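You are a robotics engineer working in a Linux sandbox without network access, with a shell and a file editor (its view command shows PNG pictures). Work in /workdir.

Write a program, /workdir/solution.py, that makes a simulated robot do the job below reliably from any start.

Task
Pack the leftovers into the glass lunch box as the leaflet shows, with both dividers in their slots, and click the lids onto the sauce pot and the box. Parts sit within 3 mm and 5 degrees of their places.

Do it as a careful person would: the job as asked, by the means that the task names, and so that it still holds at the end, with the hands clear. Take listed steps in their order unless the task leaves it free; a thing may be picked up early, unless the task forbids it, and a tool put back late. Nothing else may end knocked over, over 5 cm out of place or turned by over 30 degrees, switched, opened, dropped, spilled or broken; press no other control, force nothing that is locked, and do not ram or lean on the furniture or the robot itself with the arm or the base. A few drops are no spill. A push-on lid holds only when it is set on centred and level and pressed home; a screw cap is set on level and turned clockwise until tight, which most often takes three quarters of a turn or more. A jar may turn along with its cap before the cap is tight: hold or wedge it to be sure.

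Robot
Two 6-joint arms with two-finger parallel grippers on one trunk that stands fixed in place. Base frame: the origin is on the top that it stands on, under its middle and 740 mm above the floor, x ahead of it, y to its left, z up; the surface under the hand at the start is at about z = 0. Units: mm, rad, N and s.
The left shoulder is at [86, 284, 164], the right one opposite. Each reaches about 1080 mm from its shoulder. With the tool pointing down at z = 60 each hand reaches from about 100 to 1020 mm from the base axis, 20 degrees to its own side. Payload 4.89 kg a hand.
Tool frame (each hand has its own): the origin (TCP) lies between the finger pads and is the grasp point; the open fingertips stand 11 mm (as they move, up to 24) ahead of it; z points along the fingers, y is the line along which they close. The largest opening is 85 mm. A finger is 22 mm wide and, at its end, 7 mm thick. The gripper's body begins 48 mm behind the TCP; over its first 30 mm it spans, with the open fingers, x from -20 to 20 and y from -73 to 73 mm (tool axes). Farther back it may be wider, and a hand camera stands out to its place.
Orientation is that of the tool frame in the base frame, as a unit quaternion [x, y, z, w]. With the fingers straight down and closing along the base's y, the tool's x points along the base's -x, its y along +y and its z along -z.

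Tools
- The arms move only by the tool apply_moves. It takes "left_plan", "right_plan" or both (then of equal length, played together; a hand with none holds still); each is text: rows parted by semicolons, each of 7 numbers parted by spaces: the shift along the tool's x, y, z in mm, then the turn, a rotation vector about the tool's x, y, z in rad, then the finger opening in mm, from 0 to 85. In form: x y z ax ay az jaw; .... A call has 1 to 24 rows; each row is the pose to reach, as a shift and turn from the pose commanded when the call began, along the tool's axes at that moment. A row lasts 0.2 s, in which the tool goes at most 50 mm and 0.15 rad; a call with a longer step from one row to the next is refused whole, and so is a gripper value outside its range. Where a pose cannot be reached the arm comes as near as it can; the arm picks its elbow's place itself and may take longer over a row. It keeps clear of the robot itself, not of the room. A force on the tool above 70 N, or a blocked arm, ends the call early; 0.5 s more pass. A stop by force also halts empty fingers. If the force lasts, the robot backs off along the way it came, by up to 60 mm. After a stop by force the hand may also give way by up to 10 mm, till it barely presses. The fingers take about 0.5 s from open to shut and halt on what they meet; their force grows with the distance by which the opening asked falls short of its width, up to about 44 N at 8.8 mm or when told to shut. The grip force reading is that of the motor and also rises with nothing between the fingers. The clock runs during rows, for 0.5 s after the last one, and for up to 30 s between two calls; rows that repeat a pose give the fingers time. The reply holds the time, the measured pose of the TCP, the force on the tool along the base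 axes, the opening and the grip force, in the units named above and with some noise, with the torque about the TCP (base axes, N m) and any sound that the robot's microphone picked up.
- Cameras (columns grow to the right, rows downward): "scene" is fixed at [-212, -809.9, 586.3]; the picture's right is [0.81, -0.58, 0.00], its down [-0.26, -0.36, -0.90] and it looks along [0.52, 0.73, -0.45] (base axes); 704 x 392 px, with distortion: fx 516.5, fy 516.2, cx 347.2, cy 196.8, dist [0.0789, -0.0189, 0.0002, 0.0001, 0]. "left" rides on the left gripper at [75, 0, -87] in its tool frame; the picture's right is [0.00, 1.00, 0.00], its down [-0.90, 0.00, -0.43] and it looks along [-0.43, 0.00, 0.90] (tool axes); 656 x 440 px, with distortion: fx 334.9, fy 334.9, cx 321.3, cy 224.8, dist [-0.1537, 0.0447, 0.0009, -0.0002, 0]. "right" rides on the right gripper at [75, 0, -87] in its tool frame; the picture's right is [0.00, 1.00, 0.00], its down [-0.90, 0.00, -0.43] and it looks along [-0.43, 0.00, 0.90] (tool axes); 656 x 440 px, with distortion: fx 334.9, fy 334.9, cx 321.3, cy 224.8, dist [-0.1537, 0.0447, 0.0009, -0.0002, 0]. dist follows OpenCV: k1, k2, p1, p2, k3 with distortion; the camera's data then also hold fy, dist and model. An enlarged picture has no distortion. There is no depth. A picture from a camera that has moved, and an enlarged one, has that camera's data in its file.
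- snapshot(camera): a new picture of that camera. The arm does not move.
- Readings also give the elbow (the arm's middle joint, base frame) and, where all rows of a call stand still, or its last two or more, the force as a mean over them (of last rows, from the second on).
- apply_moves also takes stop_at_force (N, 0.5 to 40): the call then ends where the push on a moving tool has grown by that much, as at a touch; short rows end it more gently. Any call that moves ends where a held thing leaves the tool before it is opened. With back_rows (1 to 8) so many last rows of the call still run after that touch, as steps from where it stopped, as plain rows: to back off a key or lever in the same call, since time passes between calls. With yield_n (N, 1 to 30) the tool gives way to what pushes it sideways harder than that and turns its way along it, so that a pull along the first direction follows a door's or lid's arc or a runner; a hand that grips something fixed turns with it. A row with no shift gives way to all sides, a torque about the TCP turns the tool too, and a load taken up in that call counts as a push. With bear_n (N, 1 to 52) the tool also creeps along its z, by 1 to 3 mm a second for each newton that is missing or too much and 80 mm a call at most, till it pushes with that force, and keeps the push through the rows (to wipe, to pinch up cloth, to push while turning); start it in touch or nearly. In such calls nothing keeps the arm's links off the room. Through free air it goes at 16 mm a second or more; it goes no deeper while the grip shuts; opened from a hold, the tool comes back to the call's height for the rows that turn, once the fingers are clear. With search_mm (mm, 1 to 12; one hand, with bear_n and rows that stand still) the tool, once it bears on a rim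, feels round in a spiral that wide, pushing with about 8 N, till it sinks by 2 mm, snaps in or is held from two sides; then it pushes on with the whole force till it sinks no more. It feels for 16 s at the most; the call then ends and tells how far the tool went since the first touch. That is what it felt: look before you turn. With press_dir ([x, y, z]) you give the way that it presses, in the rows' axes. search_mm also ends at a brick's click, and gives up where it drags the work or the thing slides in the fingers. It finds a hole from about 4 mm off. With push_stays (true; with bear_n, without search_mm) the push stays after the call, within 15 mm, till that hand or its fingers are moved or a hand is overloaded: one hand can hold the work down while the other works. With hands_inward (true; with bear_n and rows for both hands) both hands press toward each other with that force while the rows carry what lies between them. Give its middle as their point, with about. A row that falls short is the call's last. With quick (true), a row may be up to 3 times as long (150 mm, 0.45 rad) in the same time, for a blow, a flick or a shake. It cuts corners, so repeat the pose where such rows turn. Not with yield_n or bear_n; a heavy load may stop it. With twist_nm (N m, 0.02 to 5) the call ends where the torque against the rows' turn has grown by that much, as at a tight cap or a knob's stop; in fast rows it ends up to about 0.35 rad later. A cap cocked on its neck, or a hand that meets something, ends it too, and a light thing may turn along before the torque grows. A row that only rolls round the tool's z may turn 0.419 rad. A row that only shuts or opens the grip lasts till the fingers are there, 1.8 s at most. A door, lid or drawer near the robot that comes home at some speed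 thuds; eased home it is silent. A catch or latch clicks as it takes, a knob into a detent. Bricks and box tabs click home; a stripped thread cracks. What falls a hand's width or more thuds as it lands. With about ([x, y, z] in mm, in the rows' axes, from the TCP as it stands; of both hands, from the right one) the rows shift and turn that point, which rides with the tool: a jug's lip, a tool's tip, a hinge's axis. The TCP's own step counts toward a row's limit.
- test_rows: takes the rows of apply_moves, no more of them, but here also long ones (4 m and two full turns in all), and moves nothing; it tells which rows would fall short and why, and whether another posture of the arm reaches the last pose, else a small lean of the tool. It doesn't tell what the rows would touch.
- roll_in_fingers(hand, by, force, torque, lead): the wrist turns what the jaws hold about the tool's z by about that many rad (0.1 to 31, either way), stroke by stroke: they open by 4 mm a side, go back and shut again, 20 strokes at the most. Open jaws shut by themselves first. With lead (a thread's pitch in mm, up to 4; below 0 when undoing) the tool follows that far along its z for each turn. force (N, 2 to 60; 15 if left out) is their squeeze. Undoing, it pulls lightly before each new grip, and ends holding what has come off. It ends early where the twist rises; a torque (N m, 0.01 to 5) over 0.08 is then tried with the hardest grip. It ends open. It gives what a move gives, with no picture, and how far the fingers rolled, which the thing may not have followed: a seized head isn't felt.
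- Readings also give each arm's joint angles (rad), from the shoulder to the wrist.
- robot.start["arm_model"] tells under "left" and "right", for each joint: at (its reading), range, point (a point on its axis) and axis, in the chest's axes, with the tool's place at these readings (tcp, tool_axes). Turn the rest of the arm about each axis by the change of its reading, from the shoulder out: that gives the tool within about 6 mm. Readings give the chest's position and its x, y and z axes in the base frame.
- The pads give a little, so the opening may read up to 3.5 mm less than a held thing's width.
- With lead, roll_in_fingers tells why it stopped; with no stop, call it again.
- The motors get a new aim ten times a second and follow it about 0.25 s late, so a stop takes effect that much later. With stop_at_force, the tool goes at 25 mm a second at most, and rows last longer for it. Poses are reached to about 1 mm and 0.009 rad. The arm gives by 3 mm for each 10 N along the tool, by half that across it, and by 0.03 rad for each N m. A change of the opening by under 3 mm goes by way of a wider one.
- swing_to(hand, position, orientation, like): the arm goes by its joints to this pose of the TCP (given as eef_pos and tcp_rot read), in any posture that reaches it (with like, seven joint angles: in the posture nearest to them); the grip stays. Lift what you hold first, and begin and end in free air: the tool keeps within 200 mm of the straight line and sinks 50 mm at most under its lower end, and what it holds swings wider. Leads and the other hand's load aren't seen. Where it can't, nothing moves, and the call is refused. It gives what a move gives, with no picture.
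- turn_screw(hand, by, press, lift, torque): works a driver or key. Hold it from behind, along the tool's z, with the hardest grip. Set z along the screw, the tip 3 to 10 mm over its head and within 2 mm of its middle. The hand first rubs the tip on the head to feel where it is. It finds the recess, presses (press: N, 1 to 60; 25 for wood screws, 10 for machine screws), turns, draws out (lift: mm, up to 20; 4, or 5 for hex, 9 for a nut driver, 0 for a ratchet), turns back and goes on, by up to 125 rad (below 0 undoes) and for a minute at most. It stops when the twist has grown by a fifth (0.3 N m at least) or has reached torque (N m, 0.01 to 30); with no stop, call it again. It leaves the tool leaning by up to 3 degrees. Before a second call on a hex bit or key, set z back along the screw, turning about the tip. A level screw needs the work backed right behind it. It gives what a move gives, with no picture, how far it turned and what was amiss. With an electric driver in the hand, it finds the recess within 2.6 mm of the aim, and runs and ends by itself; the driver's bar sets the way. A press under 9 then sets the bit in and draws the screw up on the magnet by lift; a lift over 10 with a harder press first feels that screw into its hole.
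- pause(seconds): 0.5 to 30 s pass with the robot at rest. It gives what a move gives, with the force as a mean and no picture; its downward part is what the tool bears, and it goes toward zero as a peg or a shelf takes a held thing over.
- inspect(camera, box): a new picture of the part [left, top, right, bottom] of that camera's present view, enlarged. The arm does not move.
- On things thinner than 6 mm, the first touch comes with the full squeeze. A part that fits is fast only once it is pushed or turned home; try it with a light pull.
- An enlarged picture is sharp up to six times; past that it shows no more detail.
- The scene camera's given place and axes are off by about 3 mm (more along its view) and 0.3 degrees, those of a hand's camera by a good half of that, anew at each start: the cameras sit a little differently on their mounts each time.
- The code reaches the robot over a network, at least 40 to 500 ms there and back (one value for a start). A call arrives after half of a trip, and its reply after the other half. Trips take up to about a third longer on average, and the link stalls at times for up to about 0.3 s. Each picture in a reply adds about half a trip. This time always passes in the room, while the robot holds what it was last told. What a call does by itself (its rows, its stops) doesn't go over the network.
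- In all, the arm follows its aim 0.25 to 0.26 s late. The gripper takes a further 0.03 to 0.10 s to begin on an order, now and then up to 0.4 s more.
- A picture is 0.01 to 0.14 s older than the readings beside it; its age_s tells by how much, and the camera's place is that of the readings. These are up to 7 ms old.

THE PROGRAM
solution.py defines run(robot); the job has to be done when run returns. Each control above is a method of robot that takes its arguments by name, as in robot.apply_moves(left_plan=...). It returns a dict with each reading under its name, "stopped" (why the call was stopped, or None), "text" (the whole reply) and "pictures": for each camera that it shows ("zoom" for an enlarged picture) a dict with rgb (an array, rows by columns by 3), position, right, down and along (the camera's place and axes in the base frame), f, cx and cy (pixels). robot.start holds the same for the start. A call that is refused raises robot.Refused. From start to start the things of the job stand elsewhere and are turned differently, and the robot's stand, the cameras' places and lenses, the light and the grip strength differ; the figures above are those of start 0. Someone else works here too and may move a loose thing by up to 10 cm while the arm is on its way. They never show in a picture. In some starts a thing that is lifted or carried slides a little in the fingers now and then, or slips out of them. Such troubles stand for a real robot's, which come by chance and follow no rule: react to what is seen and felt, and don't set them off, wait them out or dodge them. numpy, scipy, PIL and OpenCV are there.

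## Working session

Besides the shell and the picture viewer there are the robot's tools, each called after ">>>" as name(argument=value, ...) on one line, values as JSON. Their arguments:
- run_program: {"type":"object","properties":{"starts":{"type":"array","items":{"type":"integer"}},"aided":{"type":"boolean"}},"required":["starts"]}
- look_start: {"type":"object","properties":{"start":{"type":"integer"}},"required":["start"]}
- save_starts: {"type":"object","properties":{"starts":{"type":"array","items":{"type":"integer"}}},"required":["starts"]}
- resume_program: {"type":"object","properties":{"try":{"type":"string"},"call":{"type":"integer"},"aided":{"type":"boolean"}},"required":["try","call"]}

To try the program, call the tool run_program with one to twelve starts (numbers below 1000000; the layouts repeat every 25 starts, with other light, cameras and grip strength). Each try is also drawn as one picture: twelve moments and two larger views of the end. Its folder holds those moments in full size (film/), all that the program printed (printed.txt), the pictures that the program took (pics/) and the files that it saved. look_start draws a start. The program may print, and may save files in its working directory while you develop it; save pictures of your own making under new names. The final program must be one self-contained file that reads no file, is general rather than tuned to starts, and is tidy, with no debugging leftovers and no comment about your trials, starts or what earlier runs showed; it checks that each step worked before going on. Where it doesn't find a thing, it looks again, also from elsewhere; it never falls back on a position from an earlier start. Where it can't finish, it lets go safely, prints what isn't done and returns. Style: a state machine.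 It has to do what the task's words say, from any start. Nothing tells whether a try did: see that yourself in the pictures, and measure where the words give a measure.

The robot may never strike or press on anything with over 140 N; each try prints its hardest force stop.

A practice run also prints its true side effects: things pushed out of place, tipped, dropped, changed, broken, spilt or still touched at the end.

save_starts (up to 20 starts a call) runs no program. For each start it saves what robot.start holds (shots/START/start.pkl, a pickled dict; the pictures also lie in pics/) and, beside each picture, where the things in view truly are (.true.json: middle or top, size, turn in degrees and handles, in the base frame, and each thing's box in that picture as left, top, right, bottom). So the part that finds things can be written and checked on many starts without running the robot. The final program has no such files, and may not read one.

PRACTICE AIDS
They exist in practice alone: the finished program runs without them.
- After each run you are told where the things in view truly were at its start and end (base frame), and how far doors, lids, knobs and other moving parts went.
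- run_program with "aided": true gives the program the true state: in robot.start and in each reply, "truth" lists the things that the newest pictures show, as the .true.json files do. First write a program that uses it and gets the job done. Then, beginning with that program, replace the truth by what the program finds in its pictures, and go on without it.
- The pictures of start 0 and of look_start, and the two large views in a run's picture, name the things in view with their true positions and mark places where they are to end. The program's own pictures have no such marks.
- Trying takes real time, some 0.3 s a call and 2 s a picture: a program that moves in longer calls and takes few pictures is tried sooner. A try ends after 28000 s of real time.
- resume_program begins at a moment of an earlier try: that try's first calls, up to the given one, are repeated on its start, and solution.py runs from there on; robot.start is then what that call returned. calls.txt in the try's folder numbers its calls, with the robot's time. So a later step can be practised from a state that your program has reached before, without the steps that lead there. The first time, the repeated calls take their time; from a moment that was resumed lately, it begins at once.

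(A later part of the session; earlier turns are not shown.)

```bash
cd /workdir; sed -n 1440,2000p solution.py
```

```text
    PICK = enum.auto()
    SET_ASIDE = enum.auto()
    HAND_OVER = enum.auto()
    CARRY = enum.auto()
    SET_IN = enum.auto()
    CLICK = enum.auto()
    CHECK = enum.auto()
    NUDGE = enum.auto()
    ADJUST = enum.auto()
    REVIEW = enum.auto()
    RECOVER = enum.auto()
    FINISH = enum.auto()
    END = enum.auto()


class Job:
    """Each state is the method of its name, which returns the next state. Whatever goes wrong leads to RECOVER."""

    def __init__(self, robot):
        self.robot, self.rig, self.scene = robot, Rig(robot), Scene()
        self.arm = self.rig.arms[0]
        self.part = self.origin = self.landing = self.lost_at = None
        self.overview, self.calibrated, self.reviewed = [], False, False
        self.setbacks, self.tries_with_grip, self.dice = [], 0, np.random.default_rng(0)

    def run(self):
        state, steps = State.SURVEY, itertools.count()
        while state is not State.END:
            if self.setbacks_with_part() > MOST_SETBACKS or next(steps) > MOST_STEPS:
                state = State.FINISH
            try:
                state = getattr(self, state.name.lower())()
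            except Exception as trouble:
                self.setbacks.append((self.part, str(trouble)))
                state = State.END if state is State.FINISH else State.RECOVER

    # -- states

    def survey(self):
        """Looks over the whole table with both hands, and from further places if something is missing."""
        scene, self.overview = self.scene, []
        for arm in self.rig.arms:
            if not scene.walls:
                arm.slide(raised(arm.tool, max(0, 360 - arm.tool[2, 3])), 40)
                arm.travel(shift(400, arm.side * 300, SURVEY_HEIGHT) @ pointing_down(0), STAND, 85)
        for posts in (SURVEY_POSTS, FURTHER_POSTS):
            for arm in (self.arm, self.arm.other):
                for x, y, pitch in posts:
                    arm.travel(shift(x, arm.side * y, SURVEY_HEIGHT) @ pointing_down(0, pitch), scene.obstacles(), 85)
                    self.overview.append(arm.look())
                if not self.calibrated and posts is SURVEY_POSTS:
                    arm.eye.balance(self.overview[-len(posts):])
            scene.survey(self.overview)
            missing = [thing for thing in (scene.leaflet, scene.box, *scene.parts) if thing.pose is None]
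            if scene.box.pose is not None:
                for arm in self.rig.arms:
                    arm.post = watch_post(scene, arm)
            if not missing:
                return State.CHOOSE if self.calibrated else State.CALIBRATE
        if self.lost_at is not None and [thing.kind for thing in missing] == [self.part.kind]:
            missing[0].pose, self.part.pose = self.part.pose, None
            return State.STUDY
        self.suspect_fall(missing[0].kind)
        raise Trouble(f"the {missing[0].kind.name} is not to be seen")

    def calibrate(self):
        """Looks at the box from several sides with each hand to learn how the cameras sit."""
        scene, views = self.scene, []
        for arm in self.rig.arms:
            views += self.look_round(arm, viewpoints(arm, scene.box.pose, 250, scene.obstacles(), 20 * DEG), 3)
        solids = scene.solids(scene.box)
        scene.box.pose = calibrate([arm.eye for arm in self.rig.arms], scene.box.pose, views + self.overview, solids)
        for view in views:
            pose, agreement = refine(BOX, scene.box.pose, [view], (5, 5, 0, 0, 0, 0.1), solids, reach=5)
            if not agreement or agreement < AGREEMENT or apart(pose, scene.box.pose) > 1.5:
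                raise Trouble("the views of the box disagree")
        scene.survey(self.overview)
        self.calibrated = True
        return State.CHOOSE

    def choose(self):
        """Takes up the leaflet's next step."""
        self.part = next((part for part in self.scene.parts if not part.packed), None)
        if self.part is None:
            return State.FINISH
        if self.part is self.scene.box_lid and not self.reviewed:
            return State.REVIEW
        if self.part.kind is MEATBALL or self.part.kind is DIVIDER and self.setbacks:
            self.choose_among_alike()
        if self.part.fallen:
            return State.STUDY
        return State.PICK if self.part.seat is None else State.CHECK

    def study(self):
        """Looks at a fallen part from all sides, or round the spot where it was lost, to see how it lies."""
        part, scene = self.part, self.scene
        spot, distance, reach = (level(self.lost_at, 20), 330, 300) if part.pose is None else (part.pose, 240, 70)
        spot = frame(spot[:3, 3])
        for farther, angle in ((0, 33), (70, 42), (160, 42)):
            arm, posts = max(((arm, viewpoints(arm, spot, distance + farther, scene.obstacles(), angle * DEG))
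                              for arm in self.rig.arms), key=lambda choice: len(choice[1]))
            if len(posts) > 5:
                break
        views = self.look_round(arm, posts, 5)
        if not scene.examine(part, views, spot, reach):
            raise Trouble(f"it is not clear how the {part.kind.name} lies")
        if apart(part.pose, spot) > 70 or reach > 70:
            return State.STUDY
        return State.PICK if part.seat is None else State.CHECK

    def pick(self):
        """Grips the part, looking again on the way down in case it has been moved."""
        part, scene = self.part, self.scene
        grasp = self.plan_grasp()
        arm, hold = grasp.arm, grasp.hold
        part.pose = planned = part.pose @ grasp.twin
        self.work_with(arm)
        hover, off_edge = backed(part.pose @ hold.tool, HOVER), 60 * (part.kind is DIVIDER)
        arm.travel(self.beside(hover, (0, off_edge, 0), (0, -off_edge, 0)), scene.obstacles(), hold.opening)
        self.sight(part, 5)
        if apart(part.pose, planned) > 6:
            return State.PICK
        planned, close = part.pose, backed(part.pose @ hold.tool, 60 if scene.stands_on(scene.box, part.pose) else 38)
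        arm.slide(close)
        self.sight(part, 1.5)
        if apart(part.pose, planned) > 3:
            return State.PICK
        arm.settle(part.pose @ inverse(planned) @ close)
        if arm.feel(part.pose @ hold.tool) and apart(arm.tool, part.pose @ hold.tool) > 3:
            raise Trouble(f"the fingers met something beside the {part.kind.name}")
        arm.settle(part.pose @ hold.tool, 0.8)
        if part.kind is DIVIDER and hold.width > 10 and arm.feel(raised(arm.tool, -7), 0.7, 2):
            arm.slide(raised(arm.tool, fingertip(hold.width) - fingertip(hold.opening) + 0.6))
        self.grip(arm, part, hold.width, 7 if part.kind in (MEATBALL, CORNBREAD) else 9.5)
        self.origin, part.seat, part.fallen = part.pose, None, False
        self.lift(arm)
        return State.CARRY

    def carry(self):
        """Brings the part over its place and measures there how it is held and where the box is."""
        arm, part, scene = self.arm, self.part, self.scene
        self.landing, cost = landing(scene, arm, part, arm.grip, arm.width)
        if not np.isfinite(cost):
            return State.SET_ASIDE
        arm.travel(self.over_landing(CARRY_HEIGHT), scene.obstacles(part))
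        close = arm.look()
        if part is not scene.box_lid and scene.track(scene.box, [close], (1, 1, 0, 0, 0, 0.01), 6) is False:
            raise Trouble("the box is not where it was")
        if not arm.holding():
            raise Trouble(f"the {part.kind.name} is no longer in the fingers")
        if part.kind is not MEATBALL and self.measure_grip([close, self.side_view()]) > 3:
            return State.CARRY
        self.landing, cost = landing(scene, arm, part, arm.grip, arm.width)
        if not np.isfinite(cost):
            return State.SET_ASIDE
        if length(untwist(inverse(arm.tool) @ self.over_landing(CARRY_HEIGHT))[3:]) > 0.3:
            arm.travel(self.over_landing(CARRY_HEIGHT), scene.obstacles(part))
        arm.settle(self.over_landing(BOX_RIM + 5))
        return State.SET_IN

    def set_in(self):
        """Lowers the part into its place by feel. One that has slid in the fingers touches down early."""
        arm, part = self.arm, self.part
        goal = self.scene.box.pose @ self.landing @ inverse(arm.grip)
        lid, guided = part.kind in (POT_LID, BOX_LID), part.kind in (DIVIDER, BOX_LID)
        if part.kind is DIVIDER:
            self.thread_divider()
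            goal = raised(arm.tool, goal[2, 3] - arm.tool[2, 3])
        near = raised(goal, 6 if lid else 3)
        if not arm.feel(near, force=9 if guided else 4):
            if not guided:
                arm.settle(near)
            if part.kind is MEATBALL:
                arm.feel(raised(goal, part.place[2, 3] - self.landing[2, 3] - 1.5), 0.7, 2)
            else:
                arm.feel(raised(goal, -8), 1, 10 if part.kind is DIVIDER else 3)
                if arm.tool[2, 3] < goal[2, 3] - 4.2:
                    raise Trouble(f"the {part.kind.name} found nothing to rest on")
        if arm.tool[2, 3] > goal[2, 3] + EARLIEST_TOUCH[part.kind]:
            raise Trouble(f"the {part.kind.name} met something on its way in")
        if lid:
            return State.CLICK
        self.release(arm)
        return State.CHECK

    def click(self):
        """Presses a lid home: with the fingers that hold it, and if that fails, with their tips."""
        arm, part = self.arm, self.part
        force, travel = (20, 9) if part.kind is POT_LID else (36, 24)
        self.rig.sounds = ""
        arm.feel(raised(arm.tool, -travel), 1.2, force)
        self.ease_off(arm)
        self.release(arm)
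        part.pose = self.scene.box.pose @ self.landing
        if "snap" not in self.rig.sounds:
            top = raised(part.pose, part.kind.rest + fingertip(0)) @ pointing_down(0)
            arm.slide(raised(top, 12), jaw=0)
            arm.settle(raised(top, 12))
            arm.feel(raised(top, -14), 1.5, force + 4)
            arm.slide(raised(top, 50))
        part.clicked = "snap" in self.rig.sounds
        return State.CHECK

    def check(self):
        """Looks at how the part sits, and decides whether to correct that."""
        part = self.part
        self.inspect([part])
        distance, angle = part.error()
        loose = part.kind in (POT_LID, BOX_LID) and not part.clicked
        allowed = 2.6 if part.kind is DIVIDER else 1.75 + 0.1 * part.corrections
        fair = not loose and distance < allowed and angle < 4 * DEG
        part.fallen, part.corrections = False, part.corrections + 1
        if part.corrections <= MOST_CORRECTIONS:
            if distance > 1.5 and self.engage_arm_for(push):
                return State.NUDGE
            if not fair and not loose and self.engage_arm_for(adjustment):
                return State.ADJUST
            if not fair and not part.clicked and grasps(self.scene, self.rig.arms, part, np.zeros):
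                return State.PICK
            if not fair and part.kind is MEATBALL:
                return State.REVIEW
        part.packed = not loose and distance < 6 and angle < 8 * DEG
        return State.CHOOSE if part.packed else State.FINISH

    def nudge(self):
        """Pushes a meatball toward its place, where the fingers have no room to hold it."""
        arm, (opening, entry, start, end, clear) = self.arm, push(self.scene, self.arm, self.part)
        self.reach_in(entry, opening)
        if apart(entry, start):
            arm.feel(start, 1, 2)
        arm.feel(end, 1.5, 8)
        arm.send(np.concatenate([straight(arm.tool, clear, 2), [clear], straight(clear, raised(clear, 55), 15)]))
        self.part.pose = frame((end - start)[:3, 3] - 3 * unit((end - start)[:3, 3])) @ self.part.pose
        return State.CHECK

    def adjust(self):
        """Takes the part lightly where it sits and shifts it within its bay."""
        arm, (hold, start, end) = self.arm, adjustment(self.scene, self.arm, self.part)
        self.reach_in(start, hold.opening)
        self.grip(arm, self.part, hold.width, 5.5)
        arm.feel(raised(end, 0.5), 2, 8)
        arm.settle(raised(end, 0.5))
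        self.release(arm)
        return State.CHECK

    def review(self):
        """Checks once more what is packed: before the lid hides it, and when it may be in another part's way."""
        scene = self.scene
        self.reviewed = self.part is scene.box_lid
        for group in (scene.meatballs, [scene.cornbread, scene.pot_lid if scene.pot_lid.clicked else scene.pot]):
            packed = [part for part in group if part.packed]
            if packed:
                self.inspect(packed)
            for part in packed:
                distance, angle = part.error()
                part.packed = distance < 2.2 and angle < 4 * DEG
        return State.CHOOSE

    def set_aside(self):
        """Stands the part on a clear spot, from where it can be picked up better."""
        self.part.regrips += 1
        if self.part.regrips > MOST_REGRIPS:
            return State.FINISH
        spot = free_spot(self.scene, self.arm)
        if spot is None:
            return State.HAND_OVER
        self.put_down(self.arm, spot)
        return State.REVIEW if self.part.regrips > 1 else State.PICK

    def hand_over(self):
        """Passes the part to the other hand, which takes it so that it can hold it upright."""
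        giver, taker, part, scene = self.arm, self.arm.other, self.part, self.scene
        for pose, grasp in meetings(scene, giver)[:8]:
            tool = pose @ inverse(giver.grip)
            if giver.route(tool, scene.obstacles(part) + taker.solids()) and giver.can_reach(tool[None]):
                break
        else:
            return State.FINISH
        giver.grip = giver.grip @ grasp.twin
        giver.travel(tool, scene.obstacles(part))
        taker.travel(backed(part.pose @ grasp.hold.tool, HOVER), scene.obstacles(), grasp.hold.opening)
        self.measure_grip([giver.look(), taker.look()])
        goal = part.pose @ grasp.hold.tool
        taker.slide(backed(goal, 40))
        try:
            if taker.feel(goal) and apart(taker.tool, goal) > 4:
                raise Trouble(f"the {taker.name} hand did not get to the {part.kind.name}")
            self.grip(taker, part, grasp.hold.width, 9.5)
        except Trouble:
            taker.slide(backed(goal, HOVER))
            raise
        giver.load = self.origin = None
        giver.set_jaw(min(giver.width + 14, 85))
        giver.slide(backed(giver.tool, HOVER))
        self.work_with(taker)
        return State.CARRY

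    def recover(self):
        """Backs away from the trouble, and starts the step again from what is then seen and felt."""
        for arm in self.rig.arms:
            if arm.load and not arm.holding():
                self.suspect_fall(arm.load.kind)
                self.lost_at, arm.load.pose, arm.load = arm.load.pose, None, None
            if arm.tool[2, 3] < 120:
                arm.slide(raised(arm.tool, 130 - arm.tool[2, 3]), 12)
        if not self.arm.load:
            return State.SURVEY
        self.work_with(self.arm)
        self.scene.locate(self.scene.box, [arm.look() for arm in self.rig.arms])
        self.tries_with_grip += 1
        return State.SET_ASIDE if self.tries_with_grip > 1 and self.part.kind is not DIVIDER else State.CARRY

    def finish(self):
        """Lets go, takes the hands away and says what is not done."""
        for arm in self.rig.arms:
            try:
                if arm.load:
                    self.let_go(arm)
                if self.calibrated:
                    self.park(arm)
            except (Trouble, self.robot.Refused) as trouble:
                print(f"The {arm.name} hand could not be taken away: {trouble}")
        undone = [part.kind.name for part in self.scene.parts if not part.packed]
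        if undone:
            print("Not done:", ", ".join(undone) + ".", *(f"Last trouble: {why}." for _, why in self.setbacks[-1:]))
        for part in self.scene.parts:
            if part.packed and part.error()[0] > 3:
                print(f"Not done well: a {part.kind.name} sits {part.error()[0]:.1f} mm from its place.")
        return State.END

    # -- steps that several states share

    def setbacks_with_part(self):
        return sum(part is self.part for part, _ in self.setbacks)

    def park(self, arm):
        if not arm.watching:
            arm.travel(arm.post, self.scene.obstacles(arm.other.load), 85)
            arm.watching = True

    def work_with(self, arm):
        self.arm = arm
        self.park(arm.other)

    def engage_arm_for(self, correction):
        """Goes on with an arm that can make the correction. Returns whether there is one."""
        for arm in (self.arm, self.arm.other):
            if correction(self.scene, arm, self.part):
                self.work_with(arm)
                return True
        return False

    def suspect_fall(self, kind):
        for part in self.scene.parts:
            part.fallen |= part.kind is kind and not part.packed

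    def look_round(self, arm, tools, count):
        """Pictures from so many of the viewpoints, spread as evenly as they allow."""
        if len(tools) < 3:
            raise Trouble("there is no room to look round")
        self.work_with(arm)
        rolls, views = arm.posture(tools)[0][:, 5], []
        for share in (np.arange(count) + 0.5) / count:
            arm.travel(tools[np.argsort(rolls)[int(share * len(tools))]], self.scene.obstacles(), 85)
            views.append(arm.look())
        return views

    def choose_among_alike(self):
        """Takes first one that is in the box, else the hardest to get at, since the last needs the best grip."""
        scene, part = self.scene, self.part
        alike = [each for each in scene.parts if each.kind is part.kind and not each.packed]

        def urgency(each):
            if scene.stands_on(scene.box, each.pose):
                return 1000 - apart(each.pose, scene.box.pose @ part.place)
            return next((grasp.cost for grasp in grasps(scene, self.rig.arms, each, np.zeros, False)), 0)

        best = max(alike, key=urgency)
        part.pose, part.seat, best.pose, best.seat = best.pose, best.seat, part.pose, part.seat
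        for other in alike[1:]:
            mirrored = np.allclose(other.place[1, 3], -part.place[1, 3])
            nearer = apart(part.pose, scene.box.pose @ other.place) < apart(part.pose, scene.box.pose @ part.place)
            if mirrored and nearer and scene.stands_on(scene.box, part.pose):
                part.place, other.place = other.place, part.place

    def beside(self, tool, *offsets):
        """The tool pose at the first of the offsets at which the arm is clear, or else as it is."""
        tools = tool @ frame(offsets)
        clear = self.arm.free_room(tools, self.scene.obstacles() + self.arm.other.solids()) > 20
        return tools[clear.argmax()] if clear.any() else tool

    def reach_in(self, tool, jaw):
        arm = self.arm
        arm.travel(raised(tool, 55), self.scene.obstacles(), jaw)
        arm.set_jaw(jaw)
        arm.settle(raised(tool, 55))
        if arm.feel(tool) and apart(arm.tool, tool) > 2.5:
            raise Trouble(f"the fingers met something beside the {self.part.kind.name}")
        arm.settle(tool)

    def plan_grasp(self):
        part, failures = self.part, self.setbacks_with_part()
        for grasp in grasps(self.scene, self.rig.arms, part, lambda count: self.dice.uniform(0, 12 * failures, count)):
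            tool = part.pose @ grasp.twin @ grasp.hold.tool
            self.work_with(grasp.arm)
            if grasp.arm.can_reach(np.stack([backed(tool, HOVER), tool, raised(tool, CARRY_HEIGHT)])):
                return grasp
        raise Trouble(f"no hand can get at the {part.kind.name}")

    def sight(self, part, spread):
        """Measures where the part is with the working hand's camera, from a second place if the first won't do."""
        arm = self.arm
        seen = self.scene.track(part, [arm.look()], np.multiply(spread, (1, 1, 0, 0, 0, 0.02)))
        if seen is False or seen is None and not part.fallen:
            arm.slide(self.beside(backed(arm.tool, 25), (-35, 0, 0), (0, 30, 0), (0, -30, 0), (20, 0, 0)))
            if not self.scene.track(part, [arm.look()], reach=14):
                raise Trouble(f"the {part.kind.name} is not where it was")

    def grip(self, arm, part, width, squeeze):
        arm.set_jaw(max(0, width - squeeze))
        arm.width = width
        if not arm.holding():
            arm.set_jaw(min(arm.gap + 8, 85))
            raise Trouble(f"the fingers missed the {part.kind.name}")
        arm.load, arm.grip = part, inverse(arm.tool) @ part.pose
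        arm.grip[1, 3] = self.tries_with_grip = 0

    def side_view(self):
        """The idle hand's picture of the box and the part, trued up by the box, whose place is known better."""
        box = self.scene.box
        view = self.arm.other.look(np.concatenate([mapped(each.pose, each.kind.hulls[0]) for each in (box, self.part)]))
        seen, agreement = refine(BOX, box.pose, [view], (5, 5, 0, 0, 0, 0), self.scene.solids(box))
        if agreement is not None and (agreement < AGREEMENT or apart(seen, box.pose) > 7):
            raise Trouble("the box is not where it was")
        view.mount = box.pose @ inverse(seen) @ view.mount
        return view

    def measure_grip(self, views):
        """Sees how the part sits in the fingers, from the holding hand's view and the other's, which is less exact.

        Returns how far it has slid.
        """
        arm, part = self.arm, self.part
        doubt = (0.6, 0.5, 0.8, 0.004, 0.007, 0.004 * (not part.kind.is_round))
        views[1].slack, axes, fits = 0.8, arm.tool[:3, :3], []
        tips = arm.tool @ shift(z=fingertip(arm.gap) - 5)
        for (axis, swing), slide in itertools.product(zip("yyyxx", (0, 0.15, -0.15, 0.2, -0.2)), (0, 8, 16)):
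            guess = tips @ turn(axis, swing) @ inverse(tips) @ raised(part.pose, -slide)
            fits.append(refine(part.kind, guess, views, np.multiply(doubt, 5 if fits else 1), self.scene.solids(part),
                               axes))
            if (fits[-1][1] or 0) > 0.88:
                break
        pose, agreement = max(fits, key=lambda fit: (fit[1] or 0) + 0.06 * (fit is fits[0]))
        if not agreement or agreement < AGREEMENT:
            raise Trouble(f"the {part.kind.name} is not seen in the fingers")
        slid = length(mapped(pose - part.pose, part.kind.hulls[0])).max()
        part.pose, arm.grip = pose, inverse(arm.tool) @ pose
        return slid

    def thread_divider(self):
        """Gets the divider's ends in past the rim, which leaves them a millimetre each."""
        arm, start = self.arm, self.arm.tool
        for offset in (0, 1.2, -1.2, 0.4, -0.4, 2.2, -2.2, 0, 3.4, -3.4):
            above = frame(offset * self.scene.box.pose[:3, 1]) @ start
            arm.settle(above)
            if not arm.feel(raised(above, -12), 2):
                return
        raise Trouble("the divider does not go in past the rim")

    def over_landing(self, height):
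        """The tool pose that holds the part over its landing, with its underside at that height."""
        pose = self.scene.box.pose @ self.landing
        return raised(pose, height + self.part.kind.rest - pose[2, 3]) @ inverse(self.arm.grip)

    def lift(self, arm):
        """Lifts the load to the carrying height, first drawing it away from an arm's foot if it is that close."""
        part = arm.load
        for each in self.rig.arms:
            outline = np.concatenate([solid.skin(12) for solid in part.solids()])
            nearest = min((outline - each.base) * (1, 1, 0), key=length)
            if length(nearest) < FOOT_RADIUS + 8:
                arm.slide(raised(arm.tool, 5))
                arm.slide(frame(unit(nearest) * (FOOT_RADIUS + 10) - nearest) @ arm.tool, 8)
        arm.slide(raised(arm.tool, 25), 8)
        if arm.force[2] < -HEAVIEST_LOAD:
            arm.feel(raised(arm.tool, -25), 3, 8)
            self.release(arm)
            raise Trouble(f"something came along with the {part.kind.name}")
        arm.slide(raised(arm.tool, max(0, CARRY_HEIGHT - part.kind.underside(part.pose))))

    @staticmethod
    def ease_off(arm):
        """Lets the arm's spring relax, so that the fingers don't jump as they open."""
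        if arm.force[2] > 6:
            arm.slide(raised(arm.tool, 0.3 * (arm.force[2] - 3)), 3)

    def release(self, arm):
        part, arm.load = arm.load, None
        self.ease_off(arm)
        arm.set_jaw(max(arm.gap + 3.2, 36.5) if part.kind is MEATBALL else min(arm.width + 8, 85))
        part.seat = inverse(self.scene.box.pose) @ part.pose
        arm.slide(raised(arm.tool, 50), 10)

    def put_down(self, arm, pose):
        part, tool = arm.load, pose @ inverse(arm.grip)
        arm.travel(raised(tool, CARRY_HEIGHT), self.scene.obstacles(part))
        if not arm.feel(raised(tool, 6)):
            arm.feel(raised(tool, -10), 1, 3)
        self.release(arm)
        part.pose, part.seat = pose, None

    def let_go(self, arm):
        """Sets the load down where it came from, or failing that, on what is below it."""
        with contextlib.suppress(Trouble):
            if self.origin is not None:
                self.put_down(arm, self.origin)
        if arm.load:
            arm.feel(raised(arm.tool, -3 - arm.load.kind.underside(arm.load.pose)), 3, 3)
            self.release(arm)

    def inspect(self, parts):
        """Looks down into the box and measures how the parts sit in it."""
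        scene = self.scene
        target = frame(np.mean([part.pose[:3, 3] for part in parts], 0), scene.box.pose[:3, :3])
        whole, sights = scene.box_lid in parts, [(205, 11 * DEG), (240, 20 * DEG), (300, 25 * DEG)]
        for (distance, angle), arm in itertools.product(sights[whole:], (self.arm, self.arm.other)):
            tools = viewpoints(arm, target, distance, scene.obstacles(), angle)
            if len(tools):
                break
        else:
            raise Trouble("there is no room to look into the box")
        self.work_with(arm)
        toward_box = np.sum(tools[:, :3, 0] * (scene.box.pose[:3, 3] - target[:3, 3]), -1)
        cost = np.abs(arm.posture(tools)[0][:, 5] - arm.roll(arm.tool)) + toward_box / 60
        for tool in tools[np.argsort(cost)[::6][:3]]:
            arm.travel(tool, scene.obstacles(), 85)
            views, poses = [arm.look()], [part.pose for part in parts]
            if whole:
                found = scene.track(scene.box_lid, views, (4, 4, 3, 0.02, 0.02, 0.06), 8)
                pose = scene.box_lid.pose
                if scene.box_lid.clicked:
                    scene.put(scene.box, scene.way_round(level(pose, BOX.rest)))
                scene.box_lid.pose = pose
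            else:
                found = scene.track(scene.box, views, (2, 2, 0, 0, 0, 0.03))
                for part, pose in zip(parts, poses):
                    part.pose = level(pose, (scene.box.pose @ part.place)[2, 3])
                    found = found and scene.track(part, views, (6, 6, 0, 0, 0, 0.06), 8)
            for part in parts:
                part.seat = inverse(scene.box.pose) @ part.pose
                if part.kind is DIVIDER:
                    part.seat[1, 3] = np.clip(part.seat[1, 3], -1, 1)
            if found:
                return
        for part in parts:
            part.packed, part.fallen = False, True
        raise Trouble(f"the {parts[0].kind.name} is not seen in its place")


def run(robot):
    Job(robot).run()
```

```bash
cd /workdir; grep -n -A14 "def way_round" solution.py; grep -n "way_round" solution.py; sed -n 1,21p solution.py; ls; ls dev
```

```text
1109:    def way_round(self, box_pose):
1110-        """The box's ends are alike. The meatballs get the left one unless it is cramped, and then keep it."""
1111-        twins = box_pose @ BOX.twins
1112-        if self.box.pose is not None:
1113-            return twins[np.argmax(twins[:, :3, 0] @ self.box.pose[:3, 0])]
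1114-        ends = mapped(twins, [(-160, 0, 70)])
1115-        return twins[np.argmax(room(ends, 0, STAND + self.leaflet.solids()) + ends[:, 0, 1] / 50)]
1116-
1117-    def note_seat(self, part):
1118-        """Notes whether the part stands in the box as it will in the end, be it at another place."""
1119-        seat = inverse(self.box.pose) @ part.pose
1120-        upright = tilt(seat) < 5 * DEG and abs(seat[2, 3] - part.place[2, 3]) < 3
1121-        part.seat = seat if upright and self.stands_on(self.box, part.pose) else None
1122-
1123-    def examine(self, part, views, spot, reach):
1105:                pose = refine(BOX, self.way_round(pose), views, (5, 5, 0, 0, 0, 0.1), self.solids(thing))[0]
1109:    def way_round(self, box_pose):
1981:                    scene.put(scene.box, scene.way_round(level(pose, BOX.rest)))
"""Packs the leftovers into the glass lunch box as the leaflet shows, and clicks both lids on.

Lengths are in mm, angles in rad, forces in N. A pose is a 4 x 4 matrix, in the base frame unless said otherwise.
"""
import collections
import contextlib
import enum
import functools
import itertools
import re

import cv2
import numpy as np
from scipy import ndimage
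from scipy.optimize import least_squares
from scipy.spatial import ConvexHull
from scipy.spatial.transform import Rotation

DEG = np.pi / 180


__pycache__
dev
old
pics
runs
shots
solution.py
src
start0
atcall.py
ballgrip.py
balls.py
balls2.pkl
base0.py
base1.py
build.py
e1.py
e2.py
e3.py
e4.py
e5.py
e6.py
e7.py
e8.py
ed.py
err.py
lag.py
leaf.py
lg.sh
mont.py
nud.py
rep.py
resurvey.py
sol.py
sol_023.py
sol_old.py
st2.py
stat.py
sum.py
t1.py
t10.py
t11.py
t2.py
t3.py
t4.py
t5.py
t6.py
t7.py
t8.py
t9.py
u1.py
u2.py
u3.py
u4.py
u5.py
u6.py
u7.py
u8.py
u9.py
unused.py
util.py
v1.py
v2.py
v3.py
v4.py
v5.py
v6.py
v7.py
v8.py
v9.py
w1.py
w2.py
w3.py
w4.py
w5.py
w6.py
w7.py
w8.py
w9.py
x1.py
y1.py
y2.py
y3.py
y4.py
y5.py
y6.py
y7.py
```

>>> look_start(start=169)

```text
clock: 0.0
left_eef_pos: [534.8, 290.9, 350.7]
left_tcp_rot: [0.0, 1.0, 0.0, 0.0]
left_force: [0.6, 0.4, -0.4]
left_wrist_torque: [0.0, 0.02, -0.02]
left_finger_gap: 85.2
left_grasp_force: 0.1
left_joint angles: [-0.01, -0.044, 0.0, 1.604, 1.56, 1.571, -0.01]
left_elbow: [39.0, 414.1, 585.4]
right_eef_pos: [536.6, -163.6, 326.0]
right_tcp_rot: [0.0, 1.0, 0.0, 0.0]
right_force: [-0.2, 0.0, -0.3]
right_wrist_torque: [-0.03, 0.01, -0.01]
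right_finger_gap: 85.2
right_grasp_force: 0.1
right_joint angles: [0.243, 0.077, 0.0, 1.543, 1.621, 1.571, 0.243]
right_elbow: [90.6, -404.7, 586.2]
chest position: [-0.1, 0.1, 163.8]
chest axes: [[1.0, 0.0, 0.0], [0.0, 1.0, 0.0], [0.0, 0.0, 1.0]]
pictures: runs/043_start169/pics/000_scene.png, runs/043_start169/pics/000_right.png, runs/043_start169/pics/000_left.png
```

View /workdir/runs/042_start169/film.png

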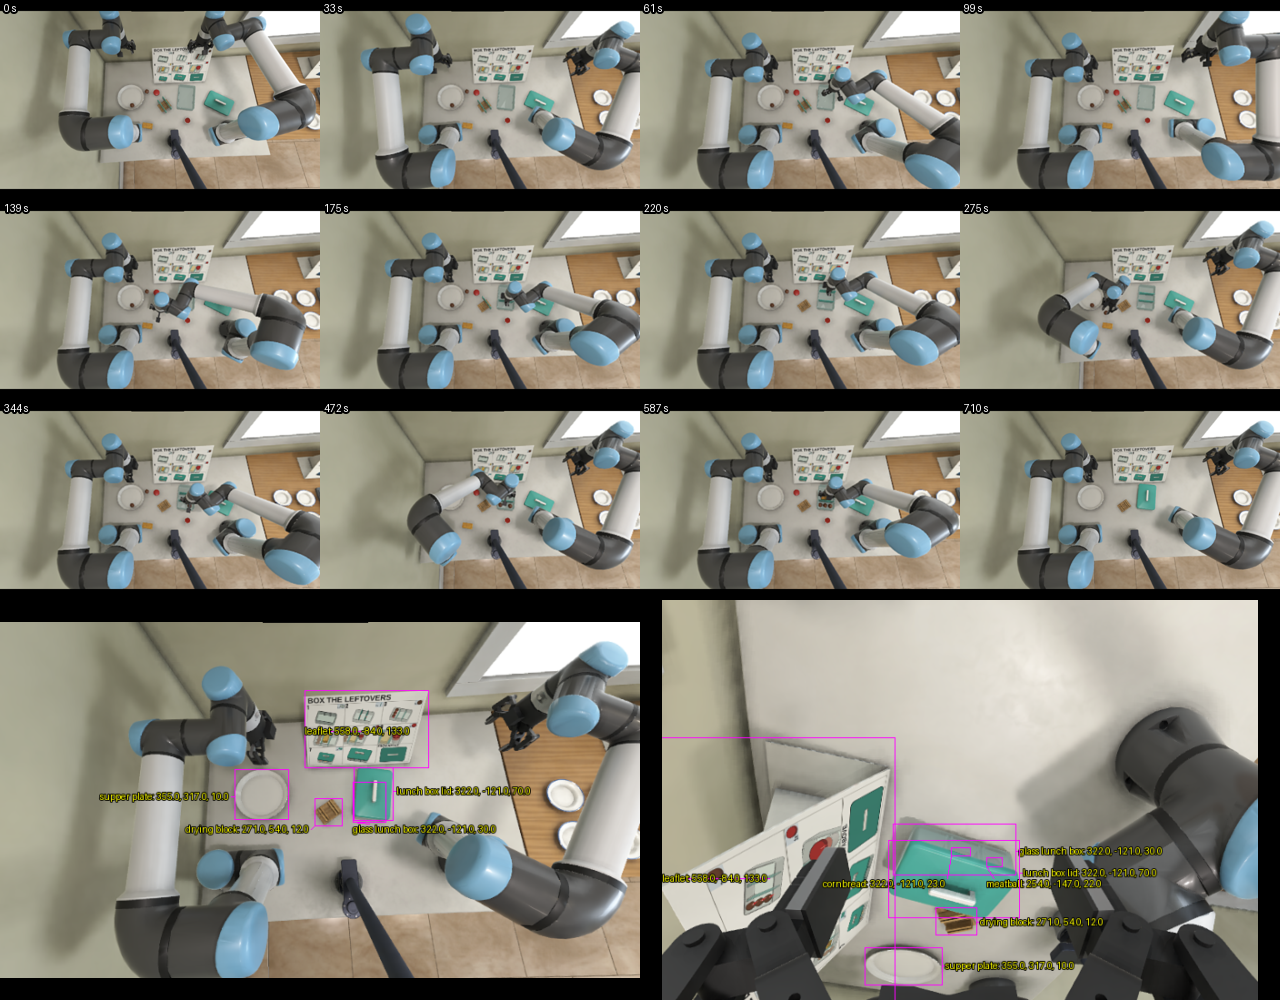

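```bash
cd /workdir; md5sum solution.py runs/041_start157/solution.py runs/042_start180/solution.py; python3 -m py_compile solution.py && echo compiles; awk 'length>120' solution.py | wc -l; python3 dev/unused.py; grep -n -i -E "truth|open\(|imread|imwrite|pickle|np\.load|debug|TODO" solution.py
```

```text
827d5751f786eda3769b2abffdaecf14  solution.py
827d5751f786eda3769b2abffdaecf14  runs/041_start157/solution.py
827d5751f786eda3769b2abffdaecf14  runs/042_start180/solution.py
compiles
0
once: ['adjust', 'carry', 'check', 'choose', 'click', 'finish', 'hand_over', 'nudge', 'recover', 'review', 'set_aside', 'set_in', 'study']
undefined run {'trouble'}
undefined finish {'trouble'}
```

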